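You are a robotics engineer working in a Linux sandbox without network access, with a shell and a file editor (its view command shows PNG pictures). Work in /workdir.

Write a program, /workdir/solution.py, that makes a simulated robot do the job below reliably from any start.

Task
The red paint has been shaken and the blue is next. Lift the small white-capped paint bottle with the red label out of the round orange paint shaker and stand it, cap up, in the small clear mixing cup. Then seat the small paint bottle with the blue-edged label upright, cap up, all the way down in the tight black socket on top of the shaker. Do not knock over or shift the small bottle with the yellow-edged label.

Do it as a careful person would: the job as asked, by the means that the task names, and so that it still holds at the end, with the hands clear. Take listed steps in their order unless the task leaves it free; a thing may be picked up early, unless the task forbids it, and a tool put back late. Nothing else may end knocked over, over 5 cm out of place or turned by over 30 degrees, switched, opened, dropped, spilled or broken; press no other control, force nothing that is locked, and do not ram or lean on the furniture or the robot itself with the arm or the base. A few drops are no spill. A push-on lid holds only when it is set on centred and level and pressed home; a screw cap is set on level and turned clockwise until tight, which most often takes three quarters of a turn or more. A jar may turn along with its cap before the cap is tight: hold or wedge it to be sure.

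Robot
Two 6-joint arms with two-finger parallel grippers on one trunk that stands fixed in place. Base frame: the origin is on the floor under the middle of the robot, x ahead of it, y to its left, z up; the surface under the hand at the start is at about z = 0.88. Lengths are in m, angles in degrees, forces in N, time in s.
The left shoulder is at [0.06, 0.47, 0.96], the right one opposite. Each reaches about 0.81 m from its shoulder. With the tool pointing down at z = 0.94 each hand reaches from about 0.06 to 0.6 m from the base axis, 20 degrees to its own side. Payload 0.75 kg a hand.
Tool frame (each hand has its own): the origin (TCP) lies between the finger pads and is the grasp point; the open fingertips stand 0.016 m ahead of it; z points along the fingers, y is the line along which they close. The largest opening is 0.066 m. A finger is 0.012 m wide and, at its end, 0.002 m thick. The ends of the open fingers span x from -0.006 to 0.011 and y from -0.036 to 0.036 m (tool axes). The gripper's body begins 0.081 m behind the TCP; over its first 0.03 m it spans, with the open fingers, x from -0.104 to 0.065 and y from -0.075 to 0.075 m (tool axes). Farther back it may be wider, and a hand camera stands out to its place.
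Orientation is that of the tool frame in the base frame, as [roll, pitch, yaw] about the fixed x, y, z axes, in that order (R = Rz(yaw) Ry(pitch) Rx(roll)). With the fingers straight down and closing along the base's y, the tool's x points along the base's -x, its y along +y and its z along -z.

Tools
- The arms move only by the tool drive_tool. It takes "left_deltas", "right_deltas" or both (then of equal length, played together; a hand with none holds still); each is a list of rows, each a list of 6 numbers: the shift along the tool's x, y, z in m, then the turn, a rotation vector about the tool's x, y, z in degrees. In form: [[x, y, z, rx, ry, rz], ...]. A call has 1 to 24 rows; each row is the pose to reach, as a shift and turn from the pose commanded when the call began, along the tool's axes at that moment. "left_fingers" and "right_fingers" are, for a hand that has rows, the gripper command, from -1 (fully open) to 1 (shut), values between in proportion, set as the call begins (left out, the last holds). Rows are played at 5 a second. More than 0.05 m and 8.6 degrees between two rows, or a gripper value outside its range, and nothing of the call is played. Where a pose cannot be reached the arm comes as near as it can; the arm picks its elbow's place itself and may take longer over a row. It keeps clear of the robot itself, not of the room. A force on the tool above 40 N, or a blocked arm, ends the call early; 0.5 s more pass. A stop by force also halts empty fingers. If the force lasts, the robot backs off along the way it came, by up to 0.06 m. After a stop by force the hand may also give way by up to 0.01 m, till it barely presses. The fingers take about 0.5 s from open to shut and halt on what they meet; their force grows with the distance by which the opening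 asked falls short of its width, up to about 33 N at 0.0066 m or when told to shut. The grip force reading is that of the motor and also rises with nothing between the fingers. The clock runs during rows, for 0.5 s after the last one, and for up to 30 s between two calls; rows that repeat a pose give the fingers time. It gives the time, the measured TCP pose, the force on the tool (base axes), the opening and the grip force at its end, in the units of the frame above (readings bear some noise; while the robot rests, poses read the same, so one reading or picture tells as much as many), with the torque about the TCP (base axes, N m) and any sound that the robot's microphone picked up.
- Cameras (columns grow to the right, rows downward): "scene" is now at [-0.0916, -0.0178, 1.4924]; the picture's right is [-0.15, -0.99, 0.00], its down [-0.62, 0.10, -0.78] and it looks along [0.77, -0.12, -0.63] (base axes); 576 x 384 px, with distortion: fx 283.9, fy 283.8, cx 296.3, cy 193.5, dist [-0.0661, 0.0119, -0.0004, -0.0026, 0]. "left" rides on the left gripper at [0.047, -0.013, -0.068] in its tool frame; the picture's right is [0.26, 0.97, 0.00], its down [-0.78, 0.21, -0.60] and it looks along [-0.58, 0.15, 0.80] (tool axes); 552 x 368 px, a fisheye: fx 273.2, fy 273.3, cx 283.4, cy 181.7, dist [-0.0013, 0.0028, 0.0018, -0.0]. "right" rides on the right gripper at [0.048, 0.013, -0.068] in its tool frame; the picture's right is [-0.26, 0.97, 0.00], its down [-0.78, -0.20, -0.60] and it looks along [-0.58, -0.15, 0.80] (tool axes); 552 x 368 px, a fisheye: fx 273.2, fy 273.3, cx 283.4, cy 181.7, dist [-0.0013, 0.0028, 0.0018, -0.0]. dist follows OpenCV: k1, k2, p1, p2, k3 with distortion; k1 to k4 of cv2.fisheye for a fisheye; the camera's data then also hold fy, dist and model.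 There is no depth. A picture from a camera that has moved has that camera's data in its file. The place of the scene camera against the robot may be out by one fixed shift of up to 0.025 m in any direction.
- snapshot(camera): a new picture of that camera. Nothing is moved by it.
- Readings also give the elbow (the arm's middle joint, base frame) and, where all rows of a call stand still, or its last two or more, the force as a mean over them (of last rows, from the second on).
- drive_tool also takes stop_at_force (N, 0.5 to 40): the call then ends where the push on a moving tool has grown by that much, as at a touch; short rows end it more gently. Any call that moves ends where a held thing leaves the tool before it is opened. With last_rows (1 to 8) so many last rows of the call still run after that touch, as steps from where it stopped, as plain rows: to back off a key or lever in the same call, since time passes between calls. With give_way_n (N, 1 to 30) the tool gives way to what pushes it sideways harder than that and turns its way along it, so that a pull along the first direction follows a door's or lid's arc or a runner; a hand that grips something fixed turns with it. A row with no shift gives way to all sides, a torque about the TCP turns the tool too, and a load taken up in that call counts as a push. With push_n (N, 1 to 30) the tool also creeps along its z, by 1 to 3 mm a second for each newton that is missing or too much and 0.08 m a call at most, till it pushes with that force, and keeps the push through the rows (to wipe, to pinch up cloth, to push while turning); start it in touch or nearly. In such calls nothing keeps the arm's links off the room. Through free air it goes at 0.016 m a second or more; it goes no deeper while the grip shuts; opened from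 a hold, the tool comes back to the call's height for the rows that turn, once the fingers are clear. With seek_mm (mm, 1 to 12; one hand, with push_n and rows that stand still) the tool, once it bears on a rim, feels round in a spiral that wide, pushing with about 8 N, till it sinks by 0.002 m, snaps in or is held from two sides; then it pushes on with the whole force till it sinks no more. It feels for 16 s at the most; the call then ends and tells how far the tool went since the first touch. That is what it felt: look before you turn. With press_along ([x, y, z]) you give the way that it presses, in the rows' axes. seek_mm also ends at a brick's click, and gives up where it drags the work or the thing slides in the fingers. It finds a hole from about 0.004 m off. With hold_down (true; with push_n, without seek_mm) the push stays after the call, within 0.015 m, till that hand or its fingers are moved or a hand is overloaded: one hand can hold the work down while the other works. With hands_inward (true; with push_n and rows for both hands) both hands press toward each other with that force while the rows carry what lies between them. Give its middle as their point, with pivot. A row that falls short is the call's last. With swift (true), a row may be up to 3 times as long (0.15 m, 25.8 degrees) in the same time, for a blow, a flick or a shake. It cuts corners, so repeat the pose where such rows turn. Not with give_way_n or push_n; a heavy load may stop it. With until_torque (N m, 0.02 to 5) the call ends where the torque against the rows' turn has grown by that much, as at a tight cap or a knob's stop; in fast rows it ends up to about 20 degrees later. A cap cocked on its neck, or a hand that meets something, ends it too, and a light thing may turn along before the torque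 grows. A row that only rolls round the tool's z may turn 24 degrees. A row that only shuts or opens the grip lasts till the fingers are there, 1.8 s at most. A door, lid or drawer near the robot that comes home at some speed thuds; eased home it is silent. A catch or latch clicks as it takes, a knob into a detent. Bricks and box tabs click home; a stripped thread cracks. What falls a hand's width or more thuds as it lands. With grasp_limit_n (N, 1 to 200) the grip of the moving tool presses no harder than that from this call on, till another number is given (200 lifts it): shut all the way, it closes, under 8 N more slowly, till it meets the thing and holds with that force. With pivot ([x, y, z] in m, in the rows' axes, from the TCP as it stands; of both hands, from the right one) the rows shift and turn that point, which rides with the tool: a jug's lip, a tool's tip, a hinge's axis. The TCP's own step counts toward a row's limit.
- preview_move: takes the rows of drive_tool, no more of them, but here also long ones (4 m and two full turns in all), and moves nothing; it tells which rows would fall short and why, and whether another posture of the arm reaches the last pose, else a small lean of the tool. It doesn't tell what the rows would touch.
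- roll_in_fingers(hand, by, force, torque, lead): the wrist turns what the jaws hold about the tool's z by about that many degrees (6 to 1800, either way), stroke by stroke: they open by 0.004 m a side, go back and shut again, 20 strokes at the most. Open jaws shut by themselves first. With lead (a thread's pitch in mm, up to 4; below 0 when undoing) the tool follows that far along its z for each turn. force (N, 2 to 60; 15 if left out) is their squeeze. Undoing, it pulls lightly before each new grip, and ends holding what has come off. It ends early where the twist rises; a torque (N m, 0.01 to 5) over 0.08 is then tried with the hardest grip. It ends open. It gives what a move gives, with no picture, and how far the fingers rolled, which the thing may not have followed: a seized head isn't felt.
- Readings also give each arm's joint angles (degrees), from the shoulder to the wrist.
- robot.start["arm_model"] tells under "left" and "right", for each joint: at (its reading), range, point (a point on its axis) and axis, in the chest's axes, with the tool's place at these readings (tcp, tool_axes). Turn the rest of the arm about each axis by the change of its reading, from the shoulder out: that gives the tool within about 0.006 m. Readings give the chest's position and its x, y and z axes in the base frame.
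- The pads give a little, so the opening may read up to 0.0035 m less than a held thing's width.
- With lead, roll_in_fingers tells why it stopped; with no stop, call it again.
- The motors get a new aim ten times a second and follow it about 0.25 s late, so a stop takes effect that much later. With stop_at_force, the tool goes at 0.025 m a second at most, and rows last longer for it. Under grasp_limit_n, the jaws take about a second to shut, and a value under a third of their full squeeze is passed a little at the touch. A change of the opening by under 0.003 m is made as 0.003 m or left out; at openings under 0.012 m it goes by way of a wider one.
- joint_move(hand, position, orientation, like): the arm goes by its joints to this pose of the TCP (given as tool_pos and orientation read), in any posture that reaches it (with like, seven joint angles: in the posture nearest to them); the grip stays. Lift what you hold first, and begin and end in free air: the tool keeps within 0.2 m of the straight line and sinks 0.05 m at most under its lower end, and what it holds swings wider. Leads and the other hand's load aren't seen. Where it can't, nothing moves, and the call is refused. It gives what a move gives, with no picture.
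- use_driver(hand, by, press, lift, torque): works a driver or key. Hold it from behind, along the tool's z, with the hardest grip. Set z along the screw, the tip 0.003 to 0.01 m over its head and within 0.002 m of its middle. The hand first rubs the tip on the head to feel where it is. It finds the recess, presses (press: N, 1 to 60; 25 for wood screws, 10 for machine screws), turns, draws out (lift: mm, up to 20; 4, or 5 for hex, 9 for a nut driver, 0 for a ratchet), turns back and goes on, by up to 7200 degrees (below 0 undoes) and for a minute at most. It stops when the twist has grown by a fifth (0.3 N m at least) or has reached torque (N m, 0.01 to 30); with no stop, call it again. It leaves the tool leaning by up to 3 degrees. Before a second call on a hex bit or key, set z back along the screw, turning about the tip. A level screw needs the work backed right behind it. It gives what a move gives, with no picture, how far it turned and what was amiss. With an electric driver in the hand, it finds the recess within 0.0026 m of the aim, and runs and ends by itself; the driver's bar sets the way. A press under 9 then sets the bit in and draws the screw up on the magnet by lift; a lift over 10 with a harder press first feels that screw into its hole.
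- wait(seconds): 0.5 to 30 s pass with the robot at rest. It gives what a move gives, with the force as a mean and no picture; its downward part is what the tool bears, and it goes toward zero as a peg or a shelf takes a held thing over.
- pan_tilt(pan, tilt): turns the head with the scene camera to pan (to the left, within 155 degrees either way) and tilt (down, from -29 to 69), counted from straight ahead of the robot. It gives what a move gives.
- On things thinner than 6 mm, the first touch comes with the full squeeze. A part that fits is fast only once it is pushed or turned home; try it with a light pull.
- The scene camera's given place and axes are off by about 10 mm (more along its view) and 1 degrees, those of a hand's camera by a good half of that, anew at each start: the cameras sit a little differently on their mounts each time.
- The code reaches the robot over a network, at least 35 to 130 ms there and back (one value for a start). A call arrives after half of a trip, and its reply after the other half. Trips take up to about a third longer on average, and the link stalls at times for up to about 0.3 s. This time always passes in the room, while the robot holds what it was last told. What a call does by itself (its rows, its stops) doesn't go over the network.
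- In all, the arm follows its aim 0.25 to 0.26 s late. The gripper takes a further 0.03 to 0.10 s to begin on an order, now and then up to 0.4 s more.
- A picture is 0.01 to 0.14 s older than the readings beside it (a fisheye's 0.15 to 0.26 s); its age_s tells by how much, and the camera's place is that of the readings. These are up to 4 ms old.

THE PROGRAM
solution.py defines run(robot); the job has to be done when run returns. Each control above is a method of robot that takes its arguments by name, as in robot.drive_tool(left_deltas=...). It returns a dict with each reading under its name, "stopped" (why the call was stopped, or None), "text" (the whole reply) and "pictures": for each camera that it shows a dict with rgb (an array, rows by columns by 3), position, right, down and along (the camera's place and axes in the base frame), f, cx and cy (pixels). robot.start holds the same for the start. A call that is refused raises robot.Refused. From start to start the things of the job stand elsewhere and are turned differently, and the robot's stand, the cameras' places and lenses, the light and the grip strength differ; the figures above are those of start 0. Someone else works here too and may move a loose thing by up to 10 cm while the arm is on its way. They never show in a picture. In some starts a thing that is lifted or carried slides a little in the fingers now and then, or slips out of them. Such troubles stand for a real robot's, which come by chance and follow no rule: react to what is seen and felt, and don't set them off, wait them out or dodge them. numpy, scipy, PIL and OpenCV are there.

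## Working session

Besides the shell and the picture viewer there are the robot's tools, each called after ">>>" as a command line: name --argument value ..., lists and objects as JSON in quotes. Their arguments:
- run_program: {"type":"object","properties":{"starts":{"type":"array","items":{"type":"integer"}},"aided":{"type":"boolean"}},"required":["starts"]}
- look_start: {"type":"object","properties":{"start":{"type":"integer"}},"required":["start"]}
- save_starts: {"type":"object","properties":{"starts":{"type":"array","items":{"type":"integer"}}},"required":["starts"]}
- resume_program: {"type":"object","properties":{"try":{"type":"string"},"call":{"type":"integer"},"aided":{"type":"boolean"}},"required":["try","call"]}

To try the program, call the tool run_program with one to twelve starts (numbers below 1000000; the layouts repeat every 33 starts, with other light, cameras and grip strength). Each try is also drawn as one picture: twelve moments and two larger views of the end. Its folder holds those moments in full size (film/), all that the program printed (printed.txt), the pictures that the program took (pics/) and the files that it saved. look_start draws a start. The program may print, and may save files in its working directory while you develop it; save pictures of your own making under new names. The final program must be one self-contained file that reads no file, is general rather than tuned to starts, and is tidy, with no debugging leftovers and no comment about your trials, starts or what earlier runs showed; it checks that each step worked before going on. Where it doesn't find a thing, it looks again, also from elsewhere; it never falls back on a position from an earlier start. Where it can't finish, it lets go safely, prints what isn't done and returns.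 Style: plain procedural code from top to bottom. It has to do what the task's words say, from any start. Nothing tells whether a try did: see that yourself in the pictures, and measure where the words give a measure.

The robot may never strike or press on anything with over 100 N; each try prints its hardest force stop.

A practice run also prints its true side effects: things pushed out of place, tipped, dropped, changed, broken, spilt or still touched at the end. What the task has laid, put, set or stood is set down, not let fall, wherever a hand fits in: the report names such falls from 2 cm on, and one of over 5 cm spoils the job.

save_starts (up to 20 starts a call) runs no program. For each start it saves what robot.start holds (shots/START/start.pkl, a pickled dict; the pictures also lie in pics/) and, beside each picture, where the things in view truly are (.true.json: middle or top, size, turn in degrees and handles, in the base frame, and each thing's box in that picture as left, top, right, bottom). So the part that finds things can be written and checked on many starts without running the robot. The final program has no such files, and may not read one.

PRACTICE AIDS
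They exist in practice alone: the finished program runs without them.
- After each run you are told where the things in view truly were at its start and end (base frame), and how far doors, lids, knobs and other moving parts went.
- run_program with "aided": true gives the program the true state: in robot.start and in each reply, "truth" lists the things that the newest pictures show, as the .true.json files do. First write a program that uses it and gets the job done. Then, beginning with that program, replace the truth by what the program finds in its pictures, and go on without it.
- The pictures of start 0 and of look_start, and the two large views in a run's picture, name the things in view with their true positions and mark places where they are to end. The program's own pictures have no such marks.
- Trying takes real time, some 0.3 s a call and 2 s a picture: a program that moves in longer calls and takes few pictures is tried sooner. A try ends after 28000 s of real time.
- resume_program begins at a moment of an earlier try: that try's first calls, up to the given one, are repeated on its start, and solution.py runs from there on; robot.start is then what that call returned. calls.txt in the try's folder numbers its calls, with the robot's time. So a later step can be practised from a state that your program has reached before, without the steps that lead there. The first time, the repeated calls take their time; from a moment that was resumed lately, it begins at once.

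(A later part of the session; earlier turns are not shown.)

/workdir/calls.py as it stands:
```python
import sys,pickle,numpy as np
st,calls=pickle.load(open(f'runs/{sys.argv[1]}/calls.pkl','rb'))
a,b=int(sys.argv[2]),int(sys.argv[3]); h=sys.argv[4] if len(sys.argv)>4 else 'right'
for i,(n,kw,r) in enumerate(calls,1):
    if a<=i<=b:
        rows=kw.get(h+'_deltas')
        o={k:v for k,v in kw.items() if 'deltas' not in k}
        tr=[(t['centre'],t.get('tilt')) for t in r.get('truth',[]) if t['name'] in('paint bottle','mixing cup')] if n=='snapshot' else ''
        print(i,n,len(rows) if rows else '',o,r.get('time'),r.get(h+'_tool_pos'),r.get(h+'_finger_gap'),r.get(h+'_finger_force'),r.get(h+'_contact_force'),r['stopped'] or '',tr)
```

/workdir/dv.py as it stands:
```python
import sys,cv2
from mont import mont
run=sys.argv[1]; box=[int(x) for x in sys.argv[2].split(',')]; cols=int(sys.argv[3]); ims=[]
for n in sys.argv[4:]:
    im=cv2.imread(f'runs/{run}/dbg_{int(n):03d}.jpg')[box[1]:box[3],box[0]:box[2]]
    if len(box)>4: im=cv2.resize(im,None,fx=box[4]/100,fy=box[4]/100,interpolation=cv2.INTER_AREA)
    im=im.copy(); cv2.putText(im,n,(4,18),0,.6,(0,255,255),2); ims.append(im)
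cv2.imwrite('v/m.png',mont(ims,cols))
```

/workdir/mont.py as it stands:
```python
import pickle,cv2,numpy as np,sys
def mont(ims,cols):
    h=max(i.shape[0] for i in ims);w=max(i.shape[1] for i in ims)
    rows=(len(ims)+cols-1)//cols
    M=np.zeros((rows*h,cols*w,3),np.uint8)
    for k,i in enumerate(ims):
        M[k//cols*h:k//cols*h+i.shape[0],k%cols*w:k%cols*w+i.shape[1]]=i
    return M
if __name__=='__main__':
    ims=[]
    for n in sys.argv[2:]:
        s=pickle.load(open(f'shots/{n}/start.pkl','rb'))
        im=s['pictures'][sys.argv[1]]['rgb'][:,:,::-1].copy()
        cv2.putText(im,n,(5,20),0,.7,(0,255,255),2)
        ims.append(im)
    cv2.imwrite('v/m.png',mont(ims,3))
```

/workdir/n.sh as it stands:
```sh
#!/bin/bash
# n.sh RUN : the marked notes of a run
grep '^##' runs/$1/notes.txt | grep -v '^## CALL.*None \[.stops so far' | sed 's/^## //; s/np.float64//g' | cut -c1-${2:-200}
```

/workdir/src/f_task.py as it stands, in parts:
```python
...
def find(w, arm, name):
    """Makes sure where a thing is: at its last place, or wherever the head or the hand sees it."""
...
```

View /workdir/runs/012_start16/film.png

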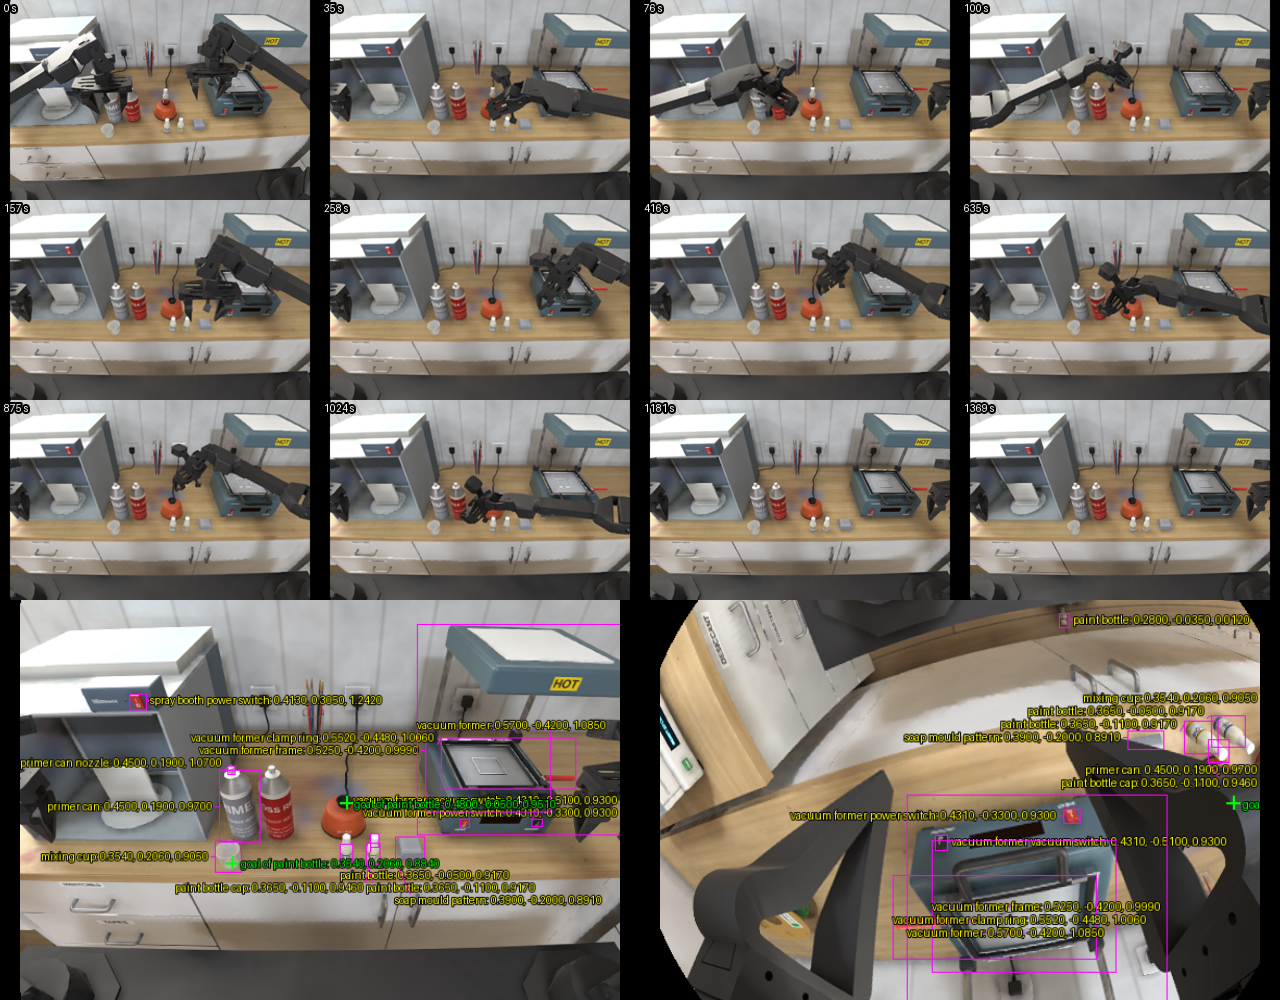

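```bash
cd /workdir && ./n.sh 012_start16 260 | head -14; grep -v '^##' runs/012_start16/notes.txt | awk '/^VIEW 11 /{exit} {print}' | cut -c1-150 | tail -75; python3 dv.py 012_start16 0,0,1104,736,50 3 5 6 7 8 9 10
```

```text
front 0.172 {'can 26': [0.018, 0.342], 'shaker': [0.0, 0.0], 'can 24': [-0.023, 0.249], 'red': [-0.0, 0.0], 'can 22': [-0.025, 0.161], 'cup': [-0.126, 0.257], 'bottle 30': [-0.115, -0.06], 'bottle 32': [-0.115, 0.001]}
plan red left cost 3.6 of 25 1 pitch 42 hang 0.067 swing 0 from [ 0.475 -0.048  0.951] [0. 0. 1.] to cup [0.35 0.21 0.88] [0. 0. 1.]
pick red miss [0.5 0.1 1.6] gap 0.0126 shifted [-0.1 -0.1  0.2] TRUE [0.477, -0.047, 0.988] tilt 7 [ 0.477 -0.049  0.988]
held [49.3  0.4 44. ] d [0.2 0.2 0.1] [49.7 -0.6] q [0.92] world [ 0.4771 -0.0474  0.9874] [-4.6  4.8] TRUE [0.476, -0.046, 1.024] tilt 6
CALL 47 drive_tool 99.7 stopped in row 6 (left hand): the held thing left the tool; the commanded pose is now the measured one ['heard: thud, thud, thud, thud', 'stopped in row 6 (left hand): the held thing left the tool; the commanded pose is now the measured
CALL 48 joint_move 100.5 None ['heard: thud']
TROUBLE the bottle slipped out of the fingers
TROUBLE the red bottle is nowhere to be seen
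TROUBLE the red bottle is nowhere to be seen
TROUBLE the red bottle is nowhere to be seen
TROUBLE the red bottle is nowhere to be seen
TROUBLE the red bottle is nowhere to be seen
TROUBLE the red bottle is nowhere to be seen
absorb bottle 32 chi 1.6 q 0.93 seen 1.00 d 0.32 [-0.5  0.2 -0.3 -0.8  0.3]
VIEW 5 ['bottle 32', 'can 22', 'can 24', 'red', 'shaker', 'yellow'] off [ 0.6  0.2 -0.1 -2.5  0.4  2.4]
travel left [0.304 0.059 1.087] lack 0.000 7
direct shaker (np.float64(0.97), np.float64(0.93))
absorb shaker chi 0.8 q 0.97 seen 0.93 d 0.35 [-0.4  1.1 -0.9  0.4  0.7]
direct can 26 (np.float64(0.11), np.float64(0.32))
direct cup (np.float64(0.98), np.float64(0.72))
absorb cup chi 0.4 q 0.98 seen 0.72 d 0.27 [ 1.1  1.3 -0.4 -0.1  0.1]
direct red (np.float64(0.94), np.float64(0.83))
absorb red chi 1.9 q 0.94 seen 0.83 d 0.32 [-0.3  0.2  0.6 -1.2 -2.4]
direct can 24 (np.float64(0.98), np.float64(1.0))
absorb can 24 chi 1.4 q 0.98 seen 1.00 d 0.32 [-0.6 -2.7  4.1 -0.1  0.2]
direct can 22 (np.float64(0.94), np.float64(0.87))
absorb can 22 chi 1.7 q 0.94 seen 0.87 d 0.30 [ 0.8 -3.   3.  -0.2  0.5]
direct yellow (np.float64(0.96), np.float64(1.0))
absorb yellow chi 1.1 q 0.96 seen 1.00 d 0.31 [-1.5  1.7  1.8 -0.9 -0.4]
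direct bottle 32 (np.float64(0.95), np.float64(1.0))
absorb bottle 32 chi 0.9 q 0.95 seen 1.00 d 0.28 [-0.5  0.4  0.7 -0.7 -0.6]
VIEW 6 ['bottle 32', 'can 22', 'can 24', 'cup', 'red', 'shaker', 'yellow'] off [ 0.7  0.4 -0.3 -2.7  0.4  2.6]
travel left [ 0.448 -0.011  1.066] lack 0.000 10
direct shaker (np.float64(0.95), np.float64(0.41))
absorb shaker chi 0.8 q 0.95 seen 0.41 d 0.21 [ 2.4  3.1  1.5 -0.  -0.4]
direct can 26 None
direct cup None
direct red (np.float64(0.92), np.float64(0.83))
absorb red chi 2.4 q 0.92 seen 0.83 d 0.16 [ 0.1  0.1  0.1 -0.8 -1. ]
direct can 24 None
direct can 22 None
direct yellow None
direct bottle 32 None
VIEW 7 ['red', 'shaker'] off [ 1.1  0.3 -0.1 -2.9  0.7  3.3]
direct shaker (np.float64(0.99), np.float64(0.37))
absorb shaker chi 0.6 q 0.99 seen 0.37 d 0.17 [-0.6  0.8  0.6  0.1  0.4]
direct can 26 None
direct cup None
direct can 24 None
direct can 22 None
direct yellow None
direct red (np.float64(0.95), np.float64(0.84))
absorb red chi 0.2 q 0.95 seen 0.84 d 0.13 [ 0.2  0.1  0.  -0.2 -0.2]
direct bottle 32 None
VIEW 8 ['red', 'shaker'] off [ 1.1  0.3 -0.1 -2.9  0.7  3.3]
direct shaker (np.float64(0.91), np.float64(0.39))
absorb shaker chi 1.1 q 0.91 seen 0.39 d 0.14 [-0.8  0.6  0.7  0.1  0.5]
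direct can 26 None
direct cup None
direct can 24 None
direct can 22 None
direct yellow None
direct red (np.float64(0.84), np.float64(0.83))
absorb red chi 0.6 q 0.84 seen 0.83 d 0.10 [ 0.2 -0.  -0.   0.4 -0.1]
direct bottle 32 None
VIEW 9 ['red', 'shaker'] off [ 1.1  0.3 -0.1 -2.9  0.6  3.3]
direct shaker None
direct can 26 None
direct cup None
direct can 24 None
direct can 22 None
direct yellow None
direct bottle 32 None
VIEW 10 [] off [ 1.1  0.3 -0.1 -2.9  0.6  3.3]
travel left [0.333 0.274 1.004] lack 0.000 38
travel left [0.21 0.12 1.14] lack 0.000 15
travel left [0.21 0.41 1.14] lack 0.000 27
travel right [0.311 0.113 1.011] lack 0.000 36
direct shaker None
direct can 26 (np.float64(0.06), np.float64(0.51))
direct cup (np.float64(0.99), np.float64(1.0))
absorb cup chi 0.2 q 0.99 seen 1.00 d 0.22 [-0.   0.2 -1.5  0.  -0. ]
direct can 24 (np.float64(1.0), np.float64(0.79))
absorb can 24 chi 2.0 q 1.00 seen 0.79 d 0.27 [-0.8 -1.2  4.8 -0.2  0.3]
direct can 22 (np.float64(0.98), np.float64(0.79))
absorb can 22 chi 2.1 q 0.98 seen 0.79 d 0.22 [-0.7 -1.2  4.9 -0.2  0.1]
direct yellow None
direct bottle 32 None
```

View /workdir/v/m.png

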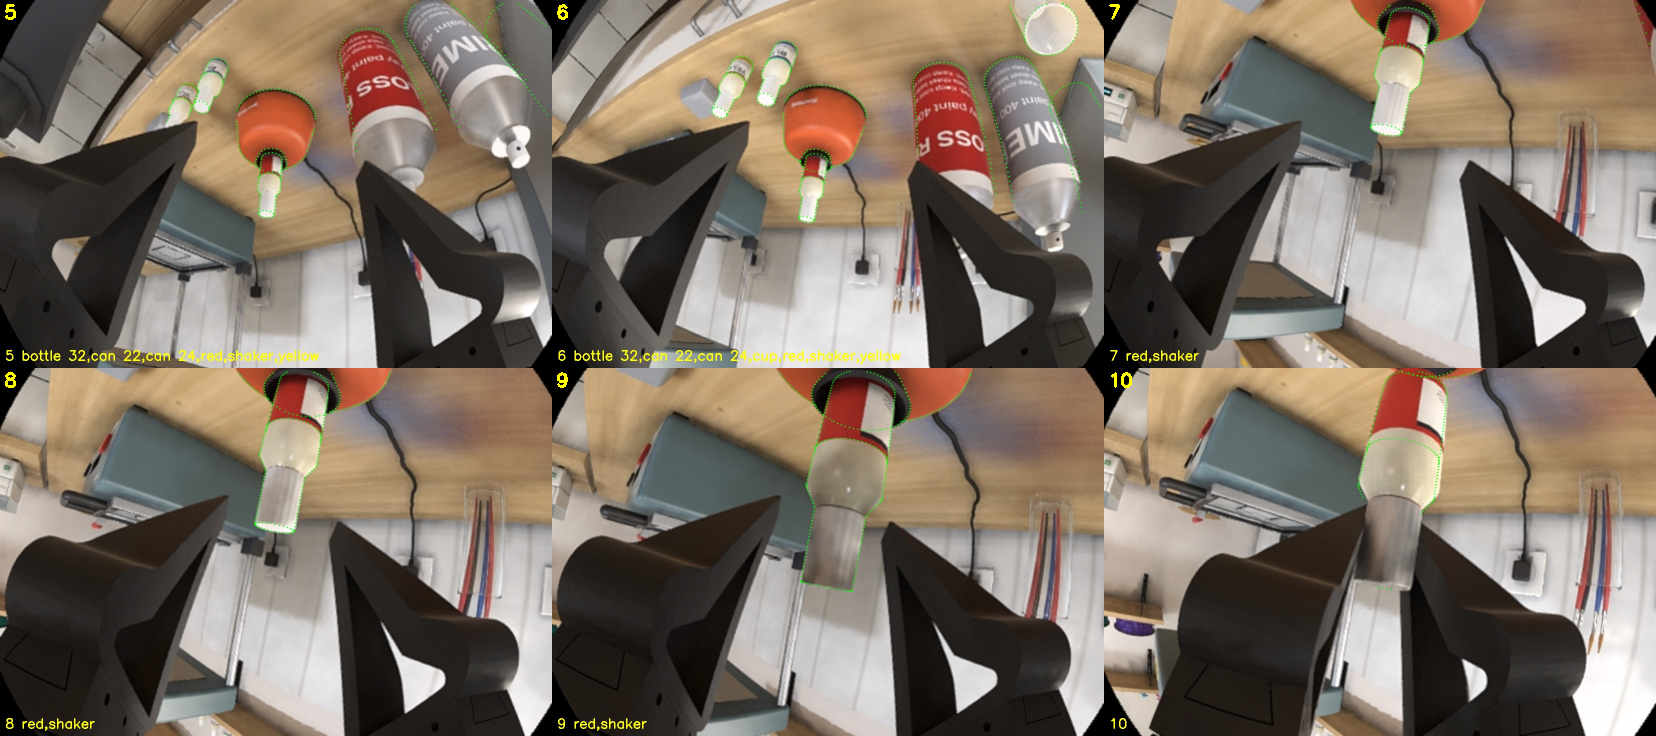

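```bash
cd /workdir && python3 - <<'P'
import glob,re
for f in sorted(glob.glob('runs/*/notes.txt')):
    L=open(f).read().replace('np.float64','').split('\n')
    plan=''
    for i,l in enumerate(L):
        if l.startswith('## plan') and 'cost inf' not in l: plan=' '.join(l.split()[2:4])+' '+' '.join(re.findall(r'pitch \S+',l))
        if l.startswith('## pick'):
            h=next((x for x in L[i:] if x.startswith('## held')),'')
            nxt=next((j for j in range(i+1,len(L)) if L[j].startswith('## pick')),len(L))
            slip=any('slipped' in x for x in L[i:nxt])
            print(f[5:-10],plan,re.sub(r'\s+',' ',l[l.find('miss'):l.find('TRUE')]),re.findall(r'tilt \d+',l),re.sub(r'\s+',' ',h[7:h.find(' q ')]),'SLIP' if slip else '')
P
```

```text
006_start0 right red  miss [ 0.4 -0.4 1.1] gap 0.0156 shifted [ 0.2 0.4 -1.3 []  [32.6 -0.4 59.4] d [-0.2 0.4 -0.1] [62.7 0.4] 
006_start3 right red  miss [0.3 0. 0.5] gap 0.0154 shifted [-0.4 -0.2 -0.1 []  [47. -0.8 50.4] d [-0.5 -0.4 0.5] [47.4 0.8] 
007_start0 right red  miss [ 0.5 -0.2 0.5] gap 0.0156 shifted [-0.1 0.3 0.2 []  [38.4 -0.7 71.4] d [ 5.5 -0.4 11.1] [63. 0.4] 
007_start3 left red  miss [ 0.3 -0.1 1.4] gap 0.0156 shifted [0.2 0.1 0.4 []  [46.7 -0.1 49.3] d [0.9 0.5 1. ] [47.1 0.1] 
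008_start0 right red  miss [-0.9 -1. -0. ] gap 0.0155 shifted [ 0.3 -0.1 0.6 []  [35.5 -0.6 59.8] d [ 0.4 -0.3 0.1] [62.1 0.5] 
008_start0 right blue  miss [ 0.3 -0. 0.9] gap 0.0156 shifted [-0.3 -0.2 0.  []  [27.9 0.2 62.3] d [ 0.2 0.4 -0.4] [68. -0.3] 
008_start3 left red  miss [-0. -0.8 -0.4] gap 0.0152 shifted [0.5 0.4 0.7 []  [49.9 -1.1 48.4] d [ 2. -0.4 -0.5] [46.7 1.2] 
008_start3 left blue  miss [ 0.1 -0.6 0.8] gap 0.0154 shifted [ 0.7 -1.1 0.5 []  [41.2 0.5 54.1] d [ 0.5 0.8 -0.2] [54.2 -0.5] 
008_start3 left blue  miss [-0.5 -0.1 -1.1] gap 0.0156 shifted [ 0.8 -0.6 0.4 []  [40.2 1.7 57. ] d [ 0.6 1.6 -0.7] [56.3 -1.8] 
009_start1 left red  miss [-0.3 0.2 -0.3] gap 0.0152 shifted [0.6 0.4 0.7 []  [53.2 -1.2 42.2] d [ 0.6 -1. 0. ] [40.2 1.5] 
009_start1 left blue  miss [-0.4 0.3 -0.9] gap 0.0158 shifted [ 1. -0.3 -0.4 []  [30.8 1.3 62.2] d [-0.5 1. -0.7] [65.3 -1.4] 
009_start2 right red  miss [-0.3 0.3 0.7] gap 0.0143 shifted [ 0.2 -0. 0.4 []  [53.4 0.2 39.3] d [ 0.2 -0.1 0.1] [38.6 0. ] 
009_start2 right red  miss [-0.5 0.1 -1.1] gap 0.0146 shifted [ 0.1 -0. 0.2 []  [66.8 0.3 53.3] d [11.8 0.2 13.3] [42.9 -0. ] 
009_start2 right red  miss [-0.5 -0.3 -0.8] gap 0.0136 shifted [ 1. -0.4 1.9 []  [58.5 1. 37.7] d [ 3.7 1.2 -2. ] [36. -1.1] 
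009_start2 left red  miss [0.1 0.1 0.6] gap 0.0156 shifted [-0.2 0.4 -0.1 []  [33.1 -0.1 64.4] d [ 0.1 -0.3 4.3] [64.1 -0.1] 
009_start2 right blue  miss [-0.6 -0.1 0.2] gap 0.0156 shifted [-0.1 -0. -0.  []  [31.2 1. 61.3] d [-0. 0.4 -0.4] [65.7 -1.1] 
009_start4 right red  miss [-0.1 1.3 -0.1] gap 0.0158 shifted [0.4 0. 0.5 []  [44.7 0.9 71.1] d [ 7. -0.4 13.3] [59.4 -0.7] 
009_start4 right red  miss [-0.1 0.3 0.3] gap 0.0156 shifted [0.3 1. 1.3 []  [38.6 -0. 57.2] d [ 0.6 -0.5 0.2] [58. 0.1] 
009_start4 right blue  miss [-0. -0.5 -0.2] gap 0.0158 shifted [ 0.4 -0.5 1.5 []  [28.4 0.1 65.1] d [0. 0.1 1.4] [68.6 -0.1] 
009_start4 right blue  miss [ 0.3 -0.3 -0.1] gap 0.0158 shifted [0.1 0.3 0.2 []  [28.5 -0.2 63.3] d [-0.1 0.3 -0.2] [68.2 0.1] 
009_start4 right blue  miss [ 0.5 0. -0. ] gap 0.0156 shifted [-0.9 0.7 0.4 []  [34.5 -0.4 78.6] d [ 6.5 -0.1 15.1] [67.8 0.2] 
009_start6 right red  miss [-0.7 0.2 3.9] gap 0.0083 shifted [ 0.2 0.4 -1.8 []  [32.9 -1.4 60.2] d [-0.1 -1.3 0.2] [62.7 1.5] 
009_start6 right red  miss [ 0. -0.2 0.8] gap 0.0157 shifted [-0.8 0.4 0.6 []  [32.9 -1.4 60.2] d [-0.1 -1.3 0.2] [62.7 1.5] 
009_start6 right blue  miss [-0.5 -0. 0. ] gap 0.0157 shifted [ 0.2 -0.3 0.  []  [29. 0.5 63.4] d [ 0.5 -0. 0.1] [66.3 -0.7] 
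009_start7 right red  miss [ 0.2 -0.3 0.6] gap 0.0155 shifted [0.7 0.5 0.6 []  [34.1 -0.9 60.6] d [ 1. -0.3 0.5] [62.7 0.9] 
009_start7 right blue  miss [ 0.2 -0.3 -0.8] gap 0.0155 shifted [0.5 0.2 0.3 []  [34.1 0.6 61.1] d [ 0.1 1. -0.2] [63.2 -0.8] 
009_start8 left red  miss [-0.3 -0.4 -1.1] gap 0.0155 shifted [-0.1 -0.5 -0.6 []  [34. -0. 61.] d [-0.9 0. -0. ] [62.8 0.2] 
009_start8 left blue  miss [ 0.7 -0.1 0. ] gap 0.0158 shifted [ 0.3 -0.3 0.2 []  [30.2 -0.6 61.7] d [-0.6 0.2 -0.4] [65.8 0.7] 
010_start10 right red  miss [-0.9 -0.3 -1.1] gap 0.0156 shifted [ 0.5 -0.4 -1.1 []  [49.7 0.3 69.3] d [ 7.2 0.2 14. ] [56.7 -0.4] 
010_start10 right blue  miss [ 0.2 -0.4 -0.2] gap 0.0158 shifted [ 0.9 -0.8 0.2 []  [30.9 0.7 62. ] d [-0.8 0.9 0.1] [65.6 -0.7] 
010_start11 left red  miss [ 0.7 -0.1 1. ] gap 0.0156 shifted [0.1 0.1 0.3 []  [32.7 -1. 59.9] d [ 0.1 -0.1 0. ] [62.8 1.1] 
010_start11 left blue  miss [0. 0.7 0.2] gap 0.0158 shifted [-0.3 -0.6 0.1 []  [29.1 0.1 62.3] d [-0.8 -0.1 -0. ] [66.2 0. ] 
010_start13 right red  miss [-0.3 -0.2 0.6] gap 0.0158 shifted [ 0.5 -0.2 0.4 []  [38.2 0. 56.9] d [-0.2 0. 0.5] [57.5 0. ] 
010_start13 right blue  miss [-0.7 -0.5 -1.1] gap 0.0158 shifted [0.3 0.1 0.3 []  [30.6 0.8 64.2] d [1.2 0.2 0. ] [66.3 -1. ] SLIP
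010_start16 left red  miss [ 0.6 -0.2 1.9] gap 0.0148 shifted [ 1.2 -1.6 -0.9 []  [45.7 0.6 50.1] d [ 2.5 0.2 -0.3] [52.1 -0.8] 
010_start16 left red  miss [-0.8 -0. -0.7] gap 0.0151 shifted [ 0.7 -0.2 0.1 []  [42.2 -0.4 55.2] d [0.2 0.5 0. ] [55.8 0.2] 
010_start16 left blue  miss [-0.9 -0.4 0.1] gap 0.0158 shifted [-0.2 0.3 0.2 []  [32.1 0. 62.2] d [ 0.7 -0.8 0.5] [65.3 -0.2] 
010_start2 right red  miss [ 0.4 -0.1 -0.2] gap 0.0156 shifted [ 0.4 -0.5 0.  []  [54.8 0.2 37.5] d [-0.6 0.4 0.4] [35. 1.3] 
010_start2 left red  miss [-0.1 -0. -0.1] gap 0.0156 shifted [-0.9 -0.1 0.  []  [31.9 0.6 61.2] d [-1.6 0.7 0.5] [63.6 -0.7] 
010_start2 right blue  miss [-0.6 0.1 1.8] gap 0.0156 shifted [ 0.3 -0.7 -0.1 []  [31.9 1.3 58.6] d [-0.8 0.7 -0.4] [63.4 0.2] 
010_start30 right red  miss [-0.6 0.7 -0.6] gap 0.0155 shifted [ 0.2 -0.1 0.2 []  [51.4 1.2 45.9] d [ 2. 0.5 -1.3] [41. -1.3] 
010_start30 right blue  miss [0.1 0.1 0.5] gap 0.0155 shifted [ 0.2 -0.3 0.4 []  [50.7 1. 45.2] d [ 2.1 0.7 -1.1] [41.8 -1.1] 
010_start4 right red  miss [-0. -0.5 -0.7] gap 0.0156 shifted [ 0.3 -0.4 1.3 []  [49.4 0.1 68.4] d [ 8.2 0. 12.5] [55.4 -0.2] 
010_start4 right blue  miss [-0.4 -0.6 -1. ] gap 0.0156 shifted [-0.6 -0.1 1.3 []  [35. -1. 61.6] d [ 0.4 -0.6 0.5] [62.9 0.9] 
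010_start9 right red  miss [-0.4 -0.6 -0.9] gap 0.0157 shifted [0. 0.3 0.4 []  [45.1 -0.8 53.3] d [ 0.7 -0.4 -0. ] [51.8 0.8] 
010_start9 right blue  miss [ 0.6 -0.5 -0.5] gap 0.0158 shifted [ 0.2 -0.2 0.7 []  [33.7 -0.7 61.5] d [-0.4 0. 0.7] [63.2 0.7] 
012_start13 red right pitch 58 miss [-1. 0.4 -0.4] gap 0.0158 shifted [0.2 0.1 0.7]  ['tilt 1']  [40.2 0.9 57.4] d [ 1.1 -0.4 0.2] [57.2 -0.9] 
012_start13 blue right pitch 68 miss [ 0.1 -0.2 -0.5] gap 0.0158 shifted [0.2 0.1 0.3]  ['tilt 0']  [28.5 -0.2 64. ] d [-0.3 0.1 0.2] [68. 0.1] 
012_start16 red left pitch 42 miss [0.5 0.1 1.6] gap 0.0126 shifted [-0.1 -0.1 0.2]  ['tilt 7']  [49.3 0.4 44. ] d [0.2 0.2 0.1] [49.7 -0.6] SLIP
012_start24 red right pitch 30 miss [0.3 0.6 1.3] gap 0.0148 shifted [ 1.1 -0. 1.1]  ['tilt 1']  [56.8 0.4 32. ] d [ 0.9 0.1 -0.1] [29.2 -0.3] 
012_start24 red left pitch 63 miss [ 0.1 -1. -1.2] gap 0.0158 shifted [-0.1 0.2 0. ]  ['tilt 1']  [41.3 0.3 79.6] d [ 8.1 1. 17.5] [63.1 -0.2] 
012_start24 blue right pitch 50 miss [-0.9 -0.3 -1. ] gap 0.0155 shifted [ 0.1 -0.1 -0. ]  ['tilt 2']  [46. 2.3 51. ] d [-0.2 1.2 -0.6] [49.8 -2.5] 
```

```bash
cd /workdir && python3 calls.py 012_start16 36 48 left | cut -c1-220
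```

```text
36 drive_tool 4 {} 85.5 [0.4677, -0.0271, 1.0447] 0.0421 0.1 [-15.0, 17.6, -6.1]  
37 drive_tool 2 {} 86.5 [0.4684, -0.0267, 1.0448] 0.0421 0.0 [-0.4, 1.4, 0.4]  
38 snapshot  {'camera': 'left'} None None None None None  [([0.48, -0.05, 0.988], 0), ([0.365, -0.05, 0.917], 0), ([0.365, -0.11, 0.917], 0), ([0.354, 0.206, 0.905], 0)]
39 drive_tool 4 {} 88.6 [0.4836, -0.0467, 1.0215] 0.0421 0.0 [-18.2, 21.0, -6.0]  
40 drive_tool 2 {} 89.6 [0.4835, -0.0464, 1.0212] 0.0421 0.0 [-7.2, 8.7, -3.9]  
41 snapshot  {'camera': 'left'} None None None None None  [([0.48, -0.05, 0.988], 0), ([0.365, -0.05, 0.917], 0), ([0.365, -0.11, 0.917], 0)]
42 drive_tool 2 {'left_fingers': 0.2727272727272727} 91.4 [0.4834, -0.0466, 1.0213] 0.0241 0.0 [-1.0, 1.0, 1.0]  
43 drive_tool 2 {'left_fingers': 1.0} 92.7 [0.4834, -0.0465, 1.0214] 0.0126 33.3 [-7.2, 9.1, -0.7]  
44 drive_tool 6 {} 94.5 [0.483, -0.0459, 1.0579] 0.0126 32.6 [-18.7, 21.2, -9.7]  
45 drive_tool 2 {} 95.5 [0.4825, -0.046, 1.0579] 0.0126 33.3 [5.5, -7.7, 5.1]  
46 snapshot  {'camera': 'left'} None None None None None  [([0.476, -0.046, 1.024], 6), ([0.365, -0.05, 0.917], 0), ([0.365, -0.11, 0.917], 0)]
47 drive_tool 24 {} 99.7 [0.4382, -0.0245, 1.0956] 0.0 25.7 [0.8, -1.8, 0.7] stopped in row 6 (left hand): the held thing left the tool; the commanded pose is now the measured one 
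48 joint_move  {'hand': 'left', 'position': [0.4382, -0.0245, 1.0956], 'orientation': [-179.2, 46.3, 129.6], 'like': [52.9, 24.7, 0.0, 60.4, -1.2, 48.7, 2.5]} 100.5 [0.4382, -0.0253, 1.0925] 0.0 26.2 [0.5, -0.9, 4.2]  
```

```bash
cd /workdir && ./n.sh 012_start24 230 | sed -n 3,32p; python3 dv.py 012_start24 0,0,1104,736,45 4 9 10 11 12 13 14 17 18
```

```text
pick red miss [0.3 0.6 1.3] gap 0.0148 shifted [ 1.1 -0.   1.1] TRUE [0.531, -0.051, 0.989] tilt 1 [ 0.532 -0.054  0.988]
held [56.8  0.4 32. ] d [ 0.9  0.1 -0.1] [29.2 -0.3] q [0.86] world [ 0.5357 -0.0534  0.989 ] [0.9 0. ] TRUE [0.533, -0.05, 1.026] tilt 1
held [56.4  0.2 32. ] d [-0.4 -0.2 -0. ] [30.3 -0.2] q [0.88] world [0.4219 0.0882 0.908 ] [-0.8 -0.4] TRUE [0.418, 0.091, 0.945] tilt 1
held [56.3  0.2 31.9] d [-0.   0.  -0.1] [30.4 -0.2] q [0.89] world [0.3979 0.1607 0.9549] [ 0.1 -0.1] TRUE [0.395, 0.163, 0.992] tilt 1
stage cup 0.074 miss [-0.3 -0.5  3.1] False
held [56.1  0.3 32.2] d [-0.2  0.1  0.3] [30.9 -0.3] q [0.9] world [0.398  0.1585 0.9288] [-0.   0.2] TRUE [0.395, 0.161, 0.966] tilt 1
stage cup 0.05 miss [-2.1 -4.2 -7.5] False
held [56.2  0.2 32.2] d [ 0.1 -0.  -0.1] [30.8 -0.2] q [0.97] world [0.3987 0.1617 0.9052] [0.  0.1] TRUE [0.395, 0.164, 0.942] tilt 1
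stage cup 0.02 miss [-0.9 -0.8 -1.2] True
down -0.001 [-0.3 -0.4  0.6] [15.5, 19.0, -6.0]
down 0.001 [-0.1  2.5  5.3] [-8.8, -13.1, 2.8]
held [56.8  0.4 31.6] d [ 0.6  0.2 -0.6] [29.1 -0.5] q [0.79 0.44 0.45 0.57 0.37] world [0.3971 0.1619 0.89  ] [0.8 1.2] TRUE [0.394, 0.165, 0.927] tilt 1
TROUBLE the red bottle does not go right down
held [56.4  0.  31.8] d [-0.4 -0.4  0.2] [30.2  0. ] q [0.89] world [0.3959 0.165  0.9637] [ 0.2 -0.5] TRUE [0.392, 0.167, 1.0] tilt 1
held [56.2 -0.2 32.1] d [-0.2 -0.3  0.3] [30.7  0.3] q [0.78 0.72 0.73 0.72 0.44] world [0.392  0.0868 0.9143] [ 0.3 -0.3] TRUE [0.389, 0.09, 0.951] tilt 1
held [56.8 -0.3 32. ] d [ 0.5 -0.1 -0.1] [29.4  0.5] q [0.88] world [0.3957 0.1603 0.9615] [1.1 0.8] TRUE [0.393, 0.163, 0.999] tilt 1
stage cup 0.074 miss [-0.5  1.2  1.1] False
held [56.6 -0.2 32.1] d [-0.2  0.1  0.1] [30.   0.3] q [0.86] world [0.3981 0.1604 0.9299] [ 0.1 -0.3] TRUE [0.395, 0.162, 0.969] tilt 1
stage cup 0.05 miss [ 0.9 -1.  -2.2] False
held [56.8 -0.1 31.9] d [ 0.2  0.1 -0.3] [29.5  0.2] q [0.95] world [0.3966 0.1609 0.9026] [0.3 0.1] TRUE [0.394, 0.163, 0.943] tilt 1
stage cup 0.02 miss [ 1.1 -0.7  1.4] False
TROUBLE the cup does not show under the bottle
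held [56.5 -0.2 31.6] d [-0.3 -0.2 -0.3] [30.3  0.3] q [0.89] world [0.4005 0.0715 0.9112] [-0.3 -0.8] TRUE [0.398, 0.074, 0.948] tilt 1
stage bench 0.028 miss [ 0.8 -0.9 -1.6] False
held [56.4 -0.4 31.9] d [-0.1 -0.1  0.2] [30.5  0.5] q [0.94] world [0.399  0.0691 0.8893] [-0.3  0.1] TRUE [0.397, 0.072, 0.926] tilt 0
stage bench 0.01 miss [1.  0.9 0.7] False
down -0.001 [ 1.  -0.5  1.3] [0.9, 1.3, 4.0]
down 0.001 [ 0.9 -0.2  0.5] [-0.3, -3.9, 5.0]
down 0.003 [1.3 0.2 0.5] [1.0, 3.7, 6.3]
held [56.4 -0.5 31.9] d [-0.  -0.1  0. ] [30.6  0.6] q [0.89] world [0.4016 0.069  0.8807] [-0.4 -0. ] TRUE [0.4, 0.072, 0.917] tilt 1
```

View /workdir/v/m.png

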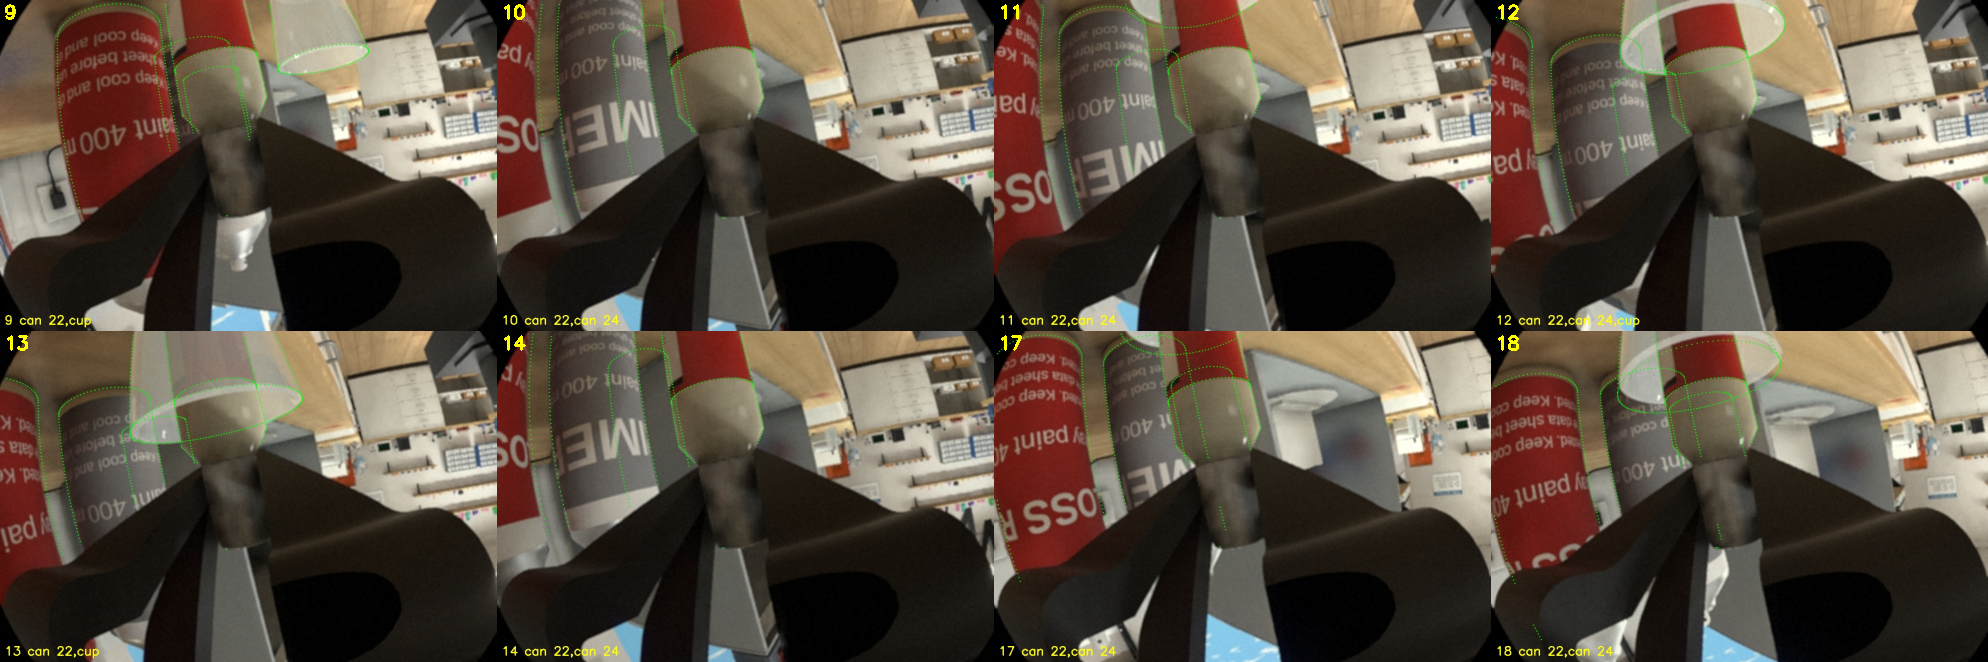

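```bash
cd /workdir && cat jl.py; python3 calls.py 012_start24 44 75 right | cut -c1-150; python3 jl.py 012_start24 44 72
```

```text
import sys,pickle,numpy as np
exec(open('solution.py').read())
np.set_printoptions(suppress=True,linewidth=200,precision=2,floatmode='fixed',sign=' ')
def joint_log(run,hand='right'):
    st,calls=pickle.load(open(f'runs/{run}/calls.pkl','rb'))
    arm=make_arm(st,hand,0); aim=read_pose(st,hand); out=[]
    for i,(n,kw,r) in enumerate(calls,1):
        if n=='joint_move' and kw['hand']==hand:
            aim=np.array(kw['position']),Rotation.from_euler('xyz',kw['orientation'],degrees=True).as_matrix()
        elif n=='drive_tool' and hand+'_deltas' in kw:
            d=np.array(kw[hand+'_deltas'][-1]); aim=aim[0]+aim[1]@d[:3],aim[1]@turn(np.radians(d[3:]))
            if r['stopped']: aim=read_pose(r,hand)
        else: continue
        before=arm.q; take_readings(arm,r); c=inverse(arm,*aim,arm.q)[0]
        out.append((i,n,len(kw.get(hand+'_deltas',[])),np.degrees(arm.q-before),np.degrees(arm.q-c),r[hand+'_tool_pos'],np.degrees(arm.q),r[hand+'_contact_force']))
    return out
if __name__=='__main__':
    for i,n,k,dq,lag,p,q,f in joint_log(sys.argv[1],*sys.argv[4:]):
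        if int(sys.argv[2])<=i<=int(sys.argv[3]): print('%3d %2d'%(i,k),'dq',dq,'q-c',lag,p)
44 drive_tool 2 {} 86.6 [0.3922, 0.1663, 1.0238] 0.0148 29.7 [-8.5, -14.5, -4.4]  
45 snapshot  {'camera': 'right'} None None None None None  [([0.395, 0.163, 0.992], 1), ([0.415, -0.05, 0.917], 0), ([0.415, -0.11, 0.917], 0), ([0.39
46 drive_tool 4 {} 88.9 [0.3929, 0.1647, 1.0009] 0.0148 29.9 [2.8, 3.1, 6.2]  
47 drive_tool 2 {} 89.9 [0.3924, 0.1646, 0.9987] 0.0148 30.0 [7.2, 8.9, 1.8]  
48 snapshot  {'camera': 'right'} None None None None None  [([0.395, 0.161, 0.966], 1), ([0.415, -0.05, 0.917], 0), ([0.415, -0.11, 0.917], 0), ([0.39
49 drive_tool 2 {} 91.8 [0.3918, 0.1645, 0.9983] 0.0148 29.7 [-11.4, -18.7, -3.4]  
50 drive_tool 2 {} 92.8 [0.3927, 0.1665, 1.0075] 0.0148 29.7 [-12.9, -19.9, -1.8]  
51 drive_tool 2 {} 93.8 [0.3911, 0.1666, 1.0004] 0.0148 30.1 [0.0, -1.9, 3.2]  
52 drive_tool 2 {} 94.8 [0.3906, 0.1668, 0.9994] 0.0148 29.8 [3.1, 4.4, -4.8]  
53 drive_tool 2 {} 95.8 [0.3909, 0.1662, 0.9986] 0.0148 29.6 [14.8, 22.9, -1.0]  
54 drive_tool 2 {} 96.8 [0.3933, 0.1692, 1.0114] 0.0148 30.4 [-1.7, -1.0, -8.2]  
55 drive_tool 6 {} 98.6 [0.3917, 0.1674, 0.971] 0.0148 29.9 [0.9, 3.2, 4.3]  
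56 drive_tool 2 {} 99.6 [0.3921, 0.1679, 0.9742] 0.0148 29.7 [-8.9, -11.7, -4.4]  
57 snapshot  {'camera': 'right'} None None None None None  [([0.395, 0.164, 0.942], 1), ([0.415, -0.05, 0.917], 0), ([0.415, -0.11, 0.917], 0), ([0.39
58 drive_tool 5 {} 102.2 [0.3913, 0.1676, 0.9552] 0.0148 30.6 [-0.6, -0.7, 3.6]  
59 drive_tool 2 {} 103.2 [0.391, 0.1666, 0.9535] 0.0148 30.5 [15.5, 19.0, -6.0]  
60 drive_tool 2 {} 104.2 [0.3909, 0.1688, 0.9582] 0.0148 29.9 [-8.8, -13.1, 2.8]  
61 drive_tool 2 {} 105.2 [0.3911, 0.1688, 0.9593] 0.0148 30.3 [-6.7, -10.8, -3.2]  
62 snapshot  {'camera': 'right'} None None None None None  [([0.394, 0.165, 0.927], 1), ([0.415, -0.05, 0.917], 0), ([0.415, -0.11, 0.917], 0), ([0.39
63 drive_tool 2 {} 109.8 [0.3902, 0.1698, 0.9612] 0.0148 30.4 [-0.7, -0.4, -0.8]  
64 drive_tool 9 {} 112.3 [0.3904, 0.1699, 1.0281] 0.0148 29.8 [0.7, 2.2, -8.1]  
65 drive_tool  {} 113.5 [0.3902, 0.1701, 1.0294] 0.0148 30.3 [8.4, 14.7, -3.0]  
66 drive_tool 2 {} 114.5 [0.3899, 0.1706, 1.0329] 0.0148 30.0 [-4.1, -5.9, -3.3]  
67 snapshot  {'camera': 'right'} None None None None None  [([0.392, 0.167, 1.0], 1), ([0.415, -0.05, 0.917], 0), ([0.415, -0.11, 0.917], 0), ([0.394,
68 drive_tool 21 {} 121.2 [0.3849, 0.0951, 0.9839] 0.0148 30.0 [0.1, 2.5, 4.6]  
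69 drive_tool 2 {} 122.2 [0.3843, 0.0951, 0.9836] 0.0148 30.1 [-1.7, -6.3, -3.8]  
70 snapshot  {'camera': 'right'} None None None None None  [([0.389, 0.09, 0.951], 1), ([0.415, -0.05, 0.917], 0), ([0.415, -0.11, 0.917], 0), ([0.394
71 drive_tool 15 {} 128.8 [0.3905, 0.1673, 1.0315] 0.0148 30.1 [-8.9, -24.7, -3.5]  
72 drive_tool 2 {} 129.8 [0.3901, 0.1674, 1.0333] 0.0148 30.0 [-6.6, -14.0, -6.2]  
73 snapshot  {'camera': 'right'} None None None None None  [([0.393, 0.163, 0.999], 1), ([0.415, -0.05, 0.917], 0), ([0.415, -0.11, 0.917], 0), ([0.39
74 drive_tool 2 {} 131.6 [0.3909, 0.1656, 1.0287] 0.0148 29.8 [11.9, 28.6, 0.9]  
75 drive_tool 4 {} 133.0 [0.3907, 0.1673, 1.0028] 0.0148 30.7 [1.6, 2.9, 5.4]  
 44  2 dq [ 0.02  0.01 -0.08 -0.53  0.16  0.33] q-c [ 0.02  1.23  0.75 -0.14  0.06  0.05] [0.3922, 0.1663, 1.0238]
 46  4 dq [ 0.10  0.28  3.71  1.36 -3.75 -1.75] q-c [-0.01  0.13  0.82 -0.05 -0.20  0.10] [0.3929, 0.1647, 1.0009]
 47  2 dq [ 0.07  0.08  0.11 -0.38  0.04  0.18] q-c [ 0.06  1.28  1.03 -0.20 -0.13  0.09] [0.3924, 0.1646, 0.9987]
 49  2 dq [ 0.04  0.02 -0.11 -0.34  0.34 -0.18] q-c [ 0.08  0.03  2.29 -0.03 -0.93 -0.26] [0.3918, 0.1645, 0.9983]
 50  2 dq [-0.03  0.02 -1.33 -0.02  0.53  0.08] q-c [ 0.14 -0.08  2.04 -0.05 -0.73  0.02] [0.3927, 0.1665, 1.0075]
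 51  2 dq [ 0.08  0.48 -0.12 -0.32  0.70  0.71] q-c [ 0.13  0.40  0.26 -0.79 -0.10  0.68] [0.3911, 0.1666, 1.0004]
 52  2 dq [-0.04  0.04  0.16  0.79 -0.11  0.16] q-c [ 0.19  2.64  0.06 -0.74  0.38  0.49] [0.3906, 0.1668, 0.9994]
 53  2 dq [-0.04 -0.14  0.48  0.31 -0.44 -1.02] q-c [ 0.15  2.90  0.43 -0.02  0.39  0.25] [0.3909, 0.1662, 0.9986]
 54  2 dq [-0.02  0.03 -1.61 -0.19 -0.05 -0.31] q-c [ 0.13  3.06  0.83  0.17 -0.18 -0.48] [0.3933, 0.1692, 1.0114]
 55  6 dq [ 0.07  1.36  4.61  4.54 -4.37 -4.52] q-c [ 0.11  0.41  0.13 -0.66  0.18  0.39] [0.3917, 0.1674, 0.971]
 56  2 dq [-0.01  0.00 -0.63 -0.71  0.55  0.77] q-c [-0.01  1.64  0.28 -1.02  0.37  0.71] [0.3921, 0.1679, 0.9742]
 58  5 dq [-0.01  1.00  1.65  3.35 -1.91 -3.16] q-c [-0.02  0.63 -0.23 -0.96  0.69  1.10] [0.3913, 0.1676, 0.9552]
 59  2 dq [ 0.07 -0.28  1.06  0.83 -1.13 -1.27] q-c [ 0.05  2.93  0.28 -1.07  0.24  1.07] [0.391, 0.1666, 0.9535]
 60  2 dq [ 0.07  0.02 -0.55  0.55 -0.10 -0.46] q-c [ 0.11  0.20  1.18 -0.94 -0.19  1.06] [0.3909, 0.1688, 0.9582]
 61  2 dq [ 0.02  0.02 -0.43 -1.40  0.53  1.49] q-c [ 0.02  1.76  0.36 -1.77  0.45  1.61] [0.3911, 0.1688, 0.9593]
 63  2 dq [ 0.06 -0.05 -0.11  0.54 -0.03 -0.19] q-c [ 0.06  1.69  0.68  0.17 -0.11 -0.07] [0.3902, 0.1698, 0.9612]
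 64  9 dq [ -0.04  -2.45  -8.33 -10.28   9.65  11.60] q-c [-0.05  3.09  0.67 -0.33  0.22  0.26] [0.3904, 0.1699, 1.0281]
 66  2 dq [ 0.04 -0.06 -0.63 -0.08  0.39  0.18] q-c [ 0.03  1.68  0.17 -0.46  0.31  0.30] [0.3899, 0.1706, 1.0329]
 68 21 dq [  2.54 -13.67  33.67 -64.76 -18.89  72.66] q-c [ 0.06  0.35  0.05  0.90  0.32 -0.83] [0.3849, 0.0951, 0.9839]
 69  2 dq [-0.03 -0.03 -0.01  1.78 -0.01 -1.71] q-c [ 0.00  1.69  0.80  1.61 -0.13 -1.67] [0.3843, 0.0951, 0.9836]
 71 15 dq [  3.31  13.12 -32.45  18.55  18.79 -18.89] q-c [-0.06  0.13  1.47 -0.42 -0.35  0.63] [0.3905, 0.1673, 1.0315]
 72  2 dq [ 0.01 -0.06 -0.23  0.37  0.23 -0.37] q-c [ 0.03  1.59  0.55  0.30  0.18 -0.35] [0.3901, 0.1674, 1.0333]
```

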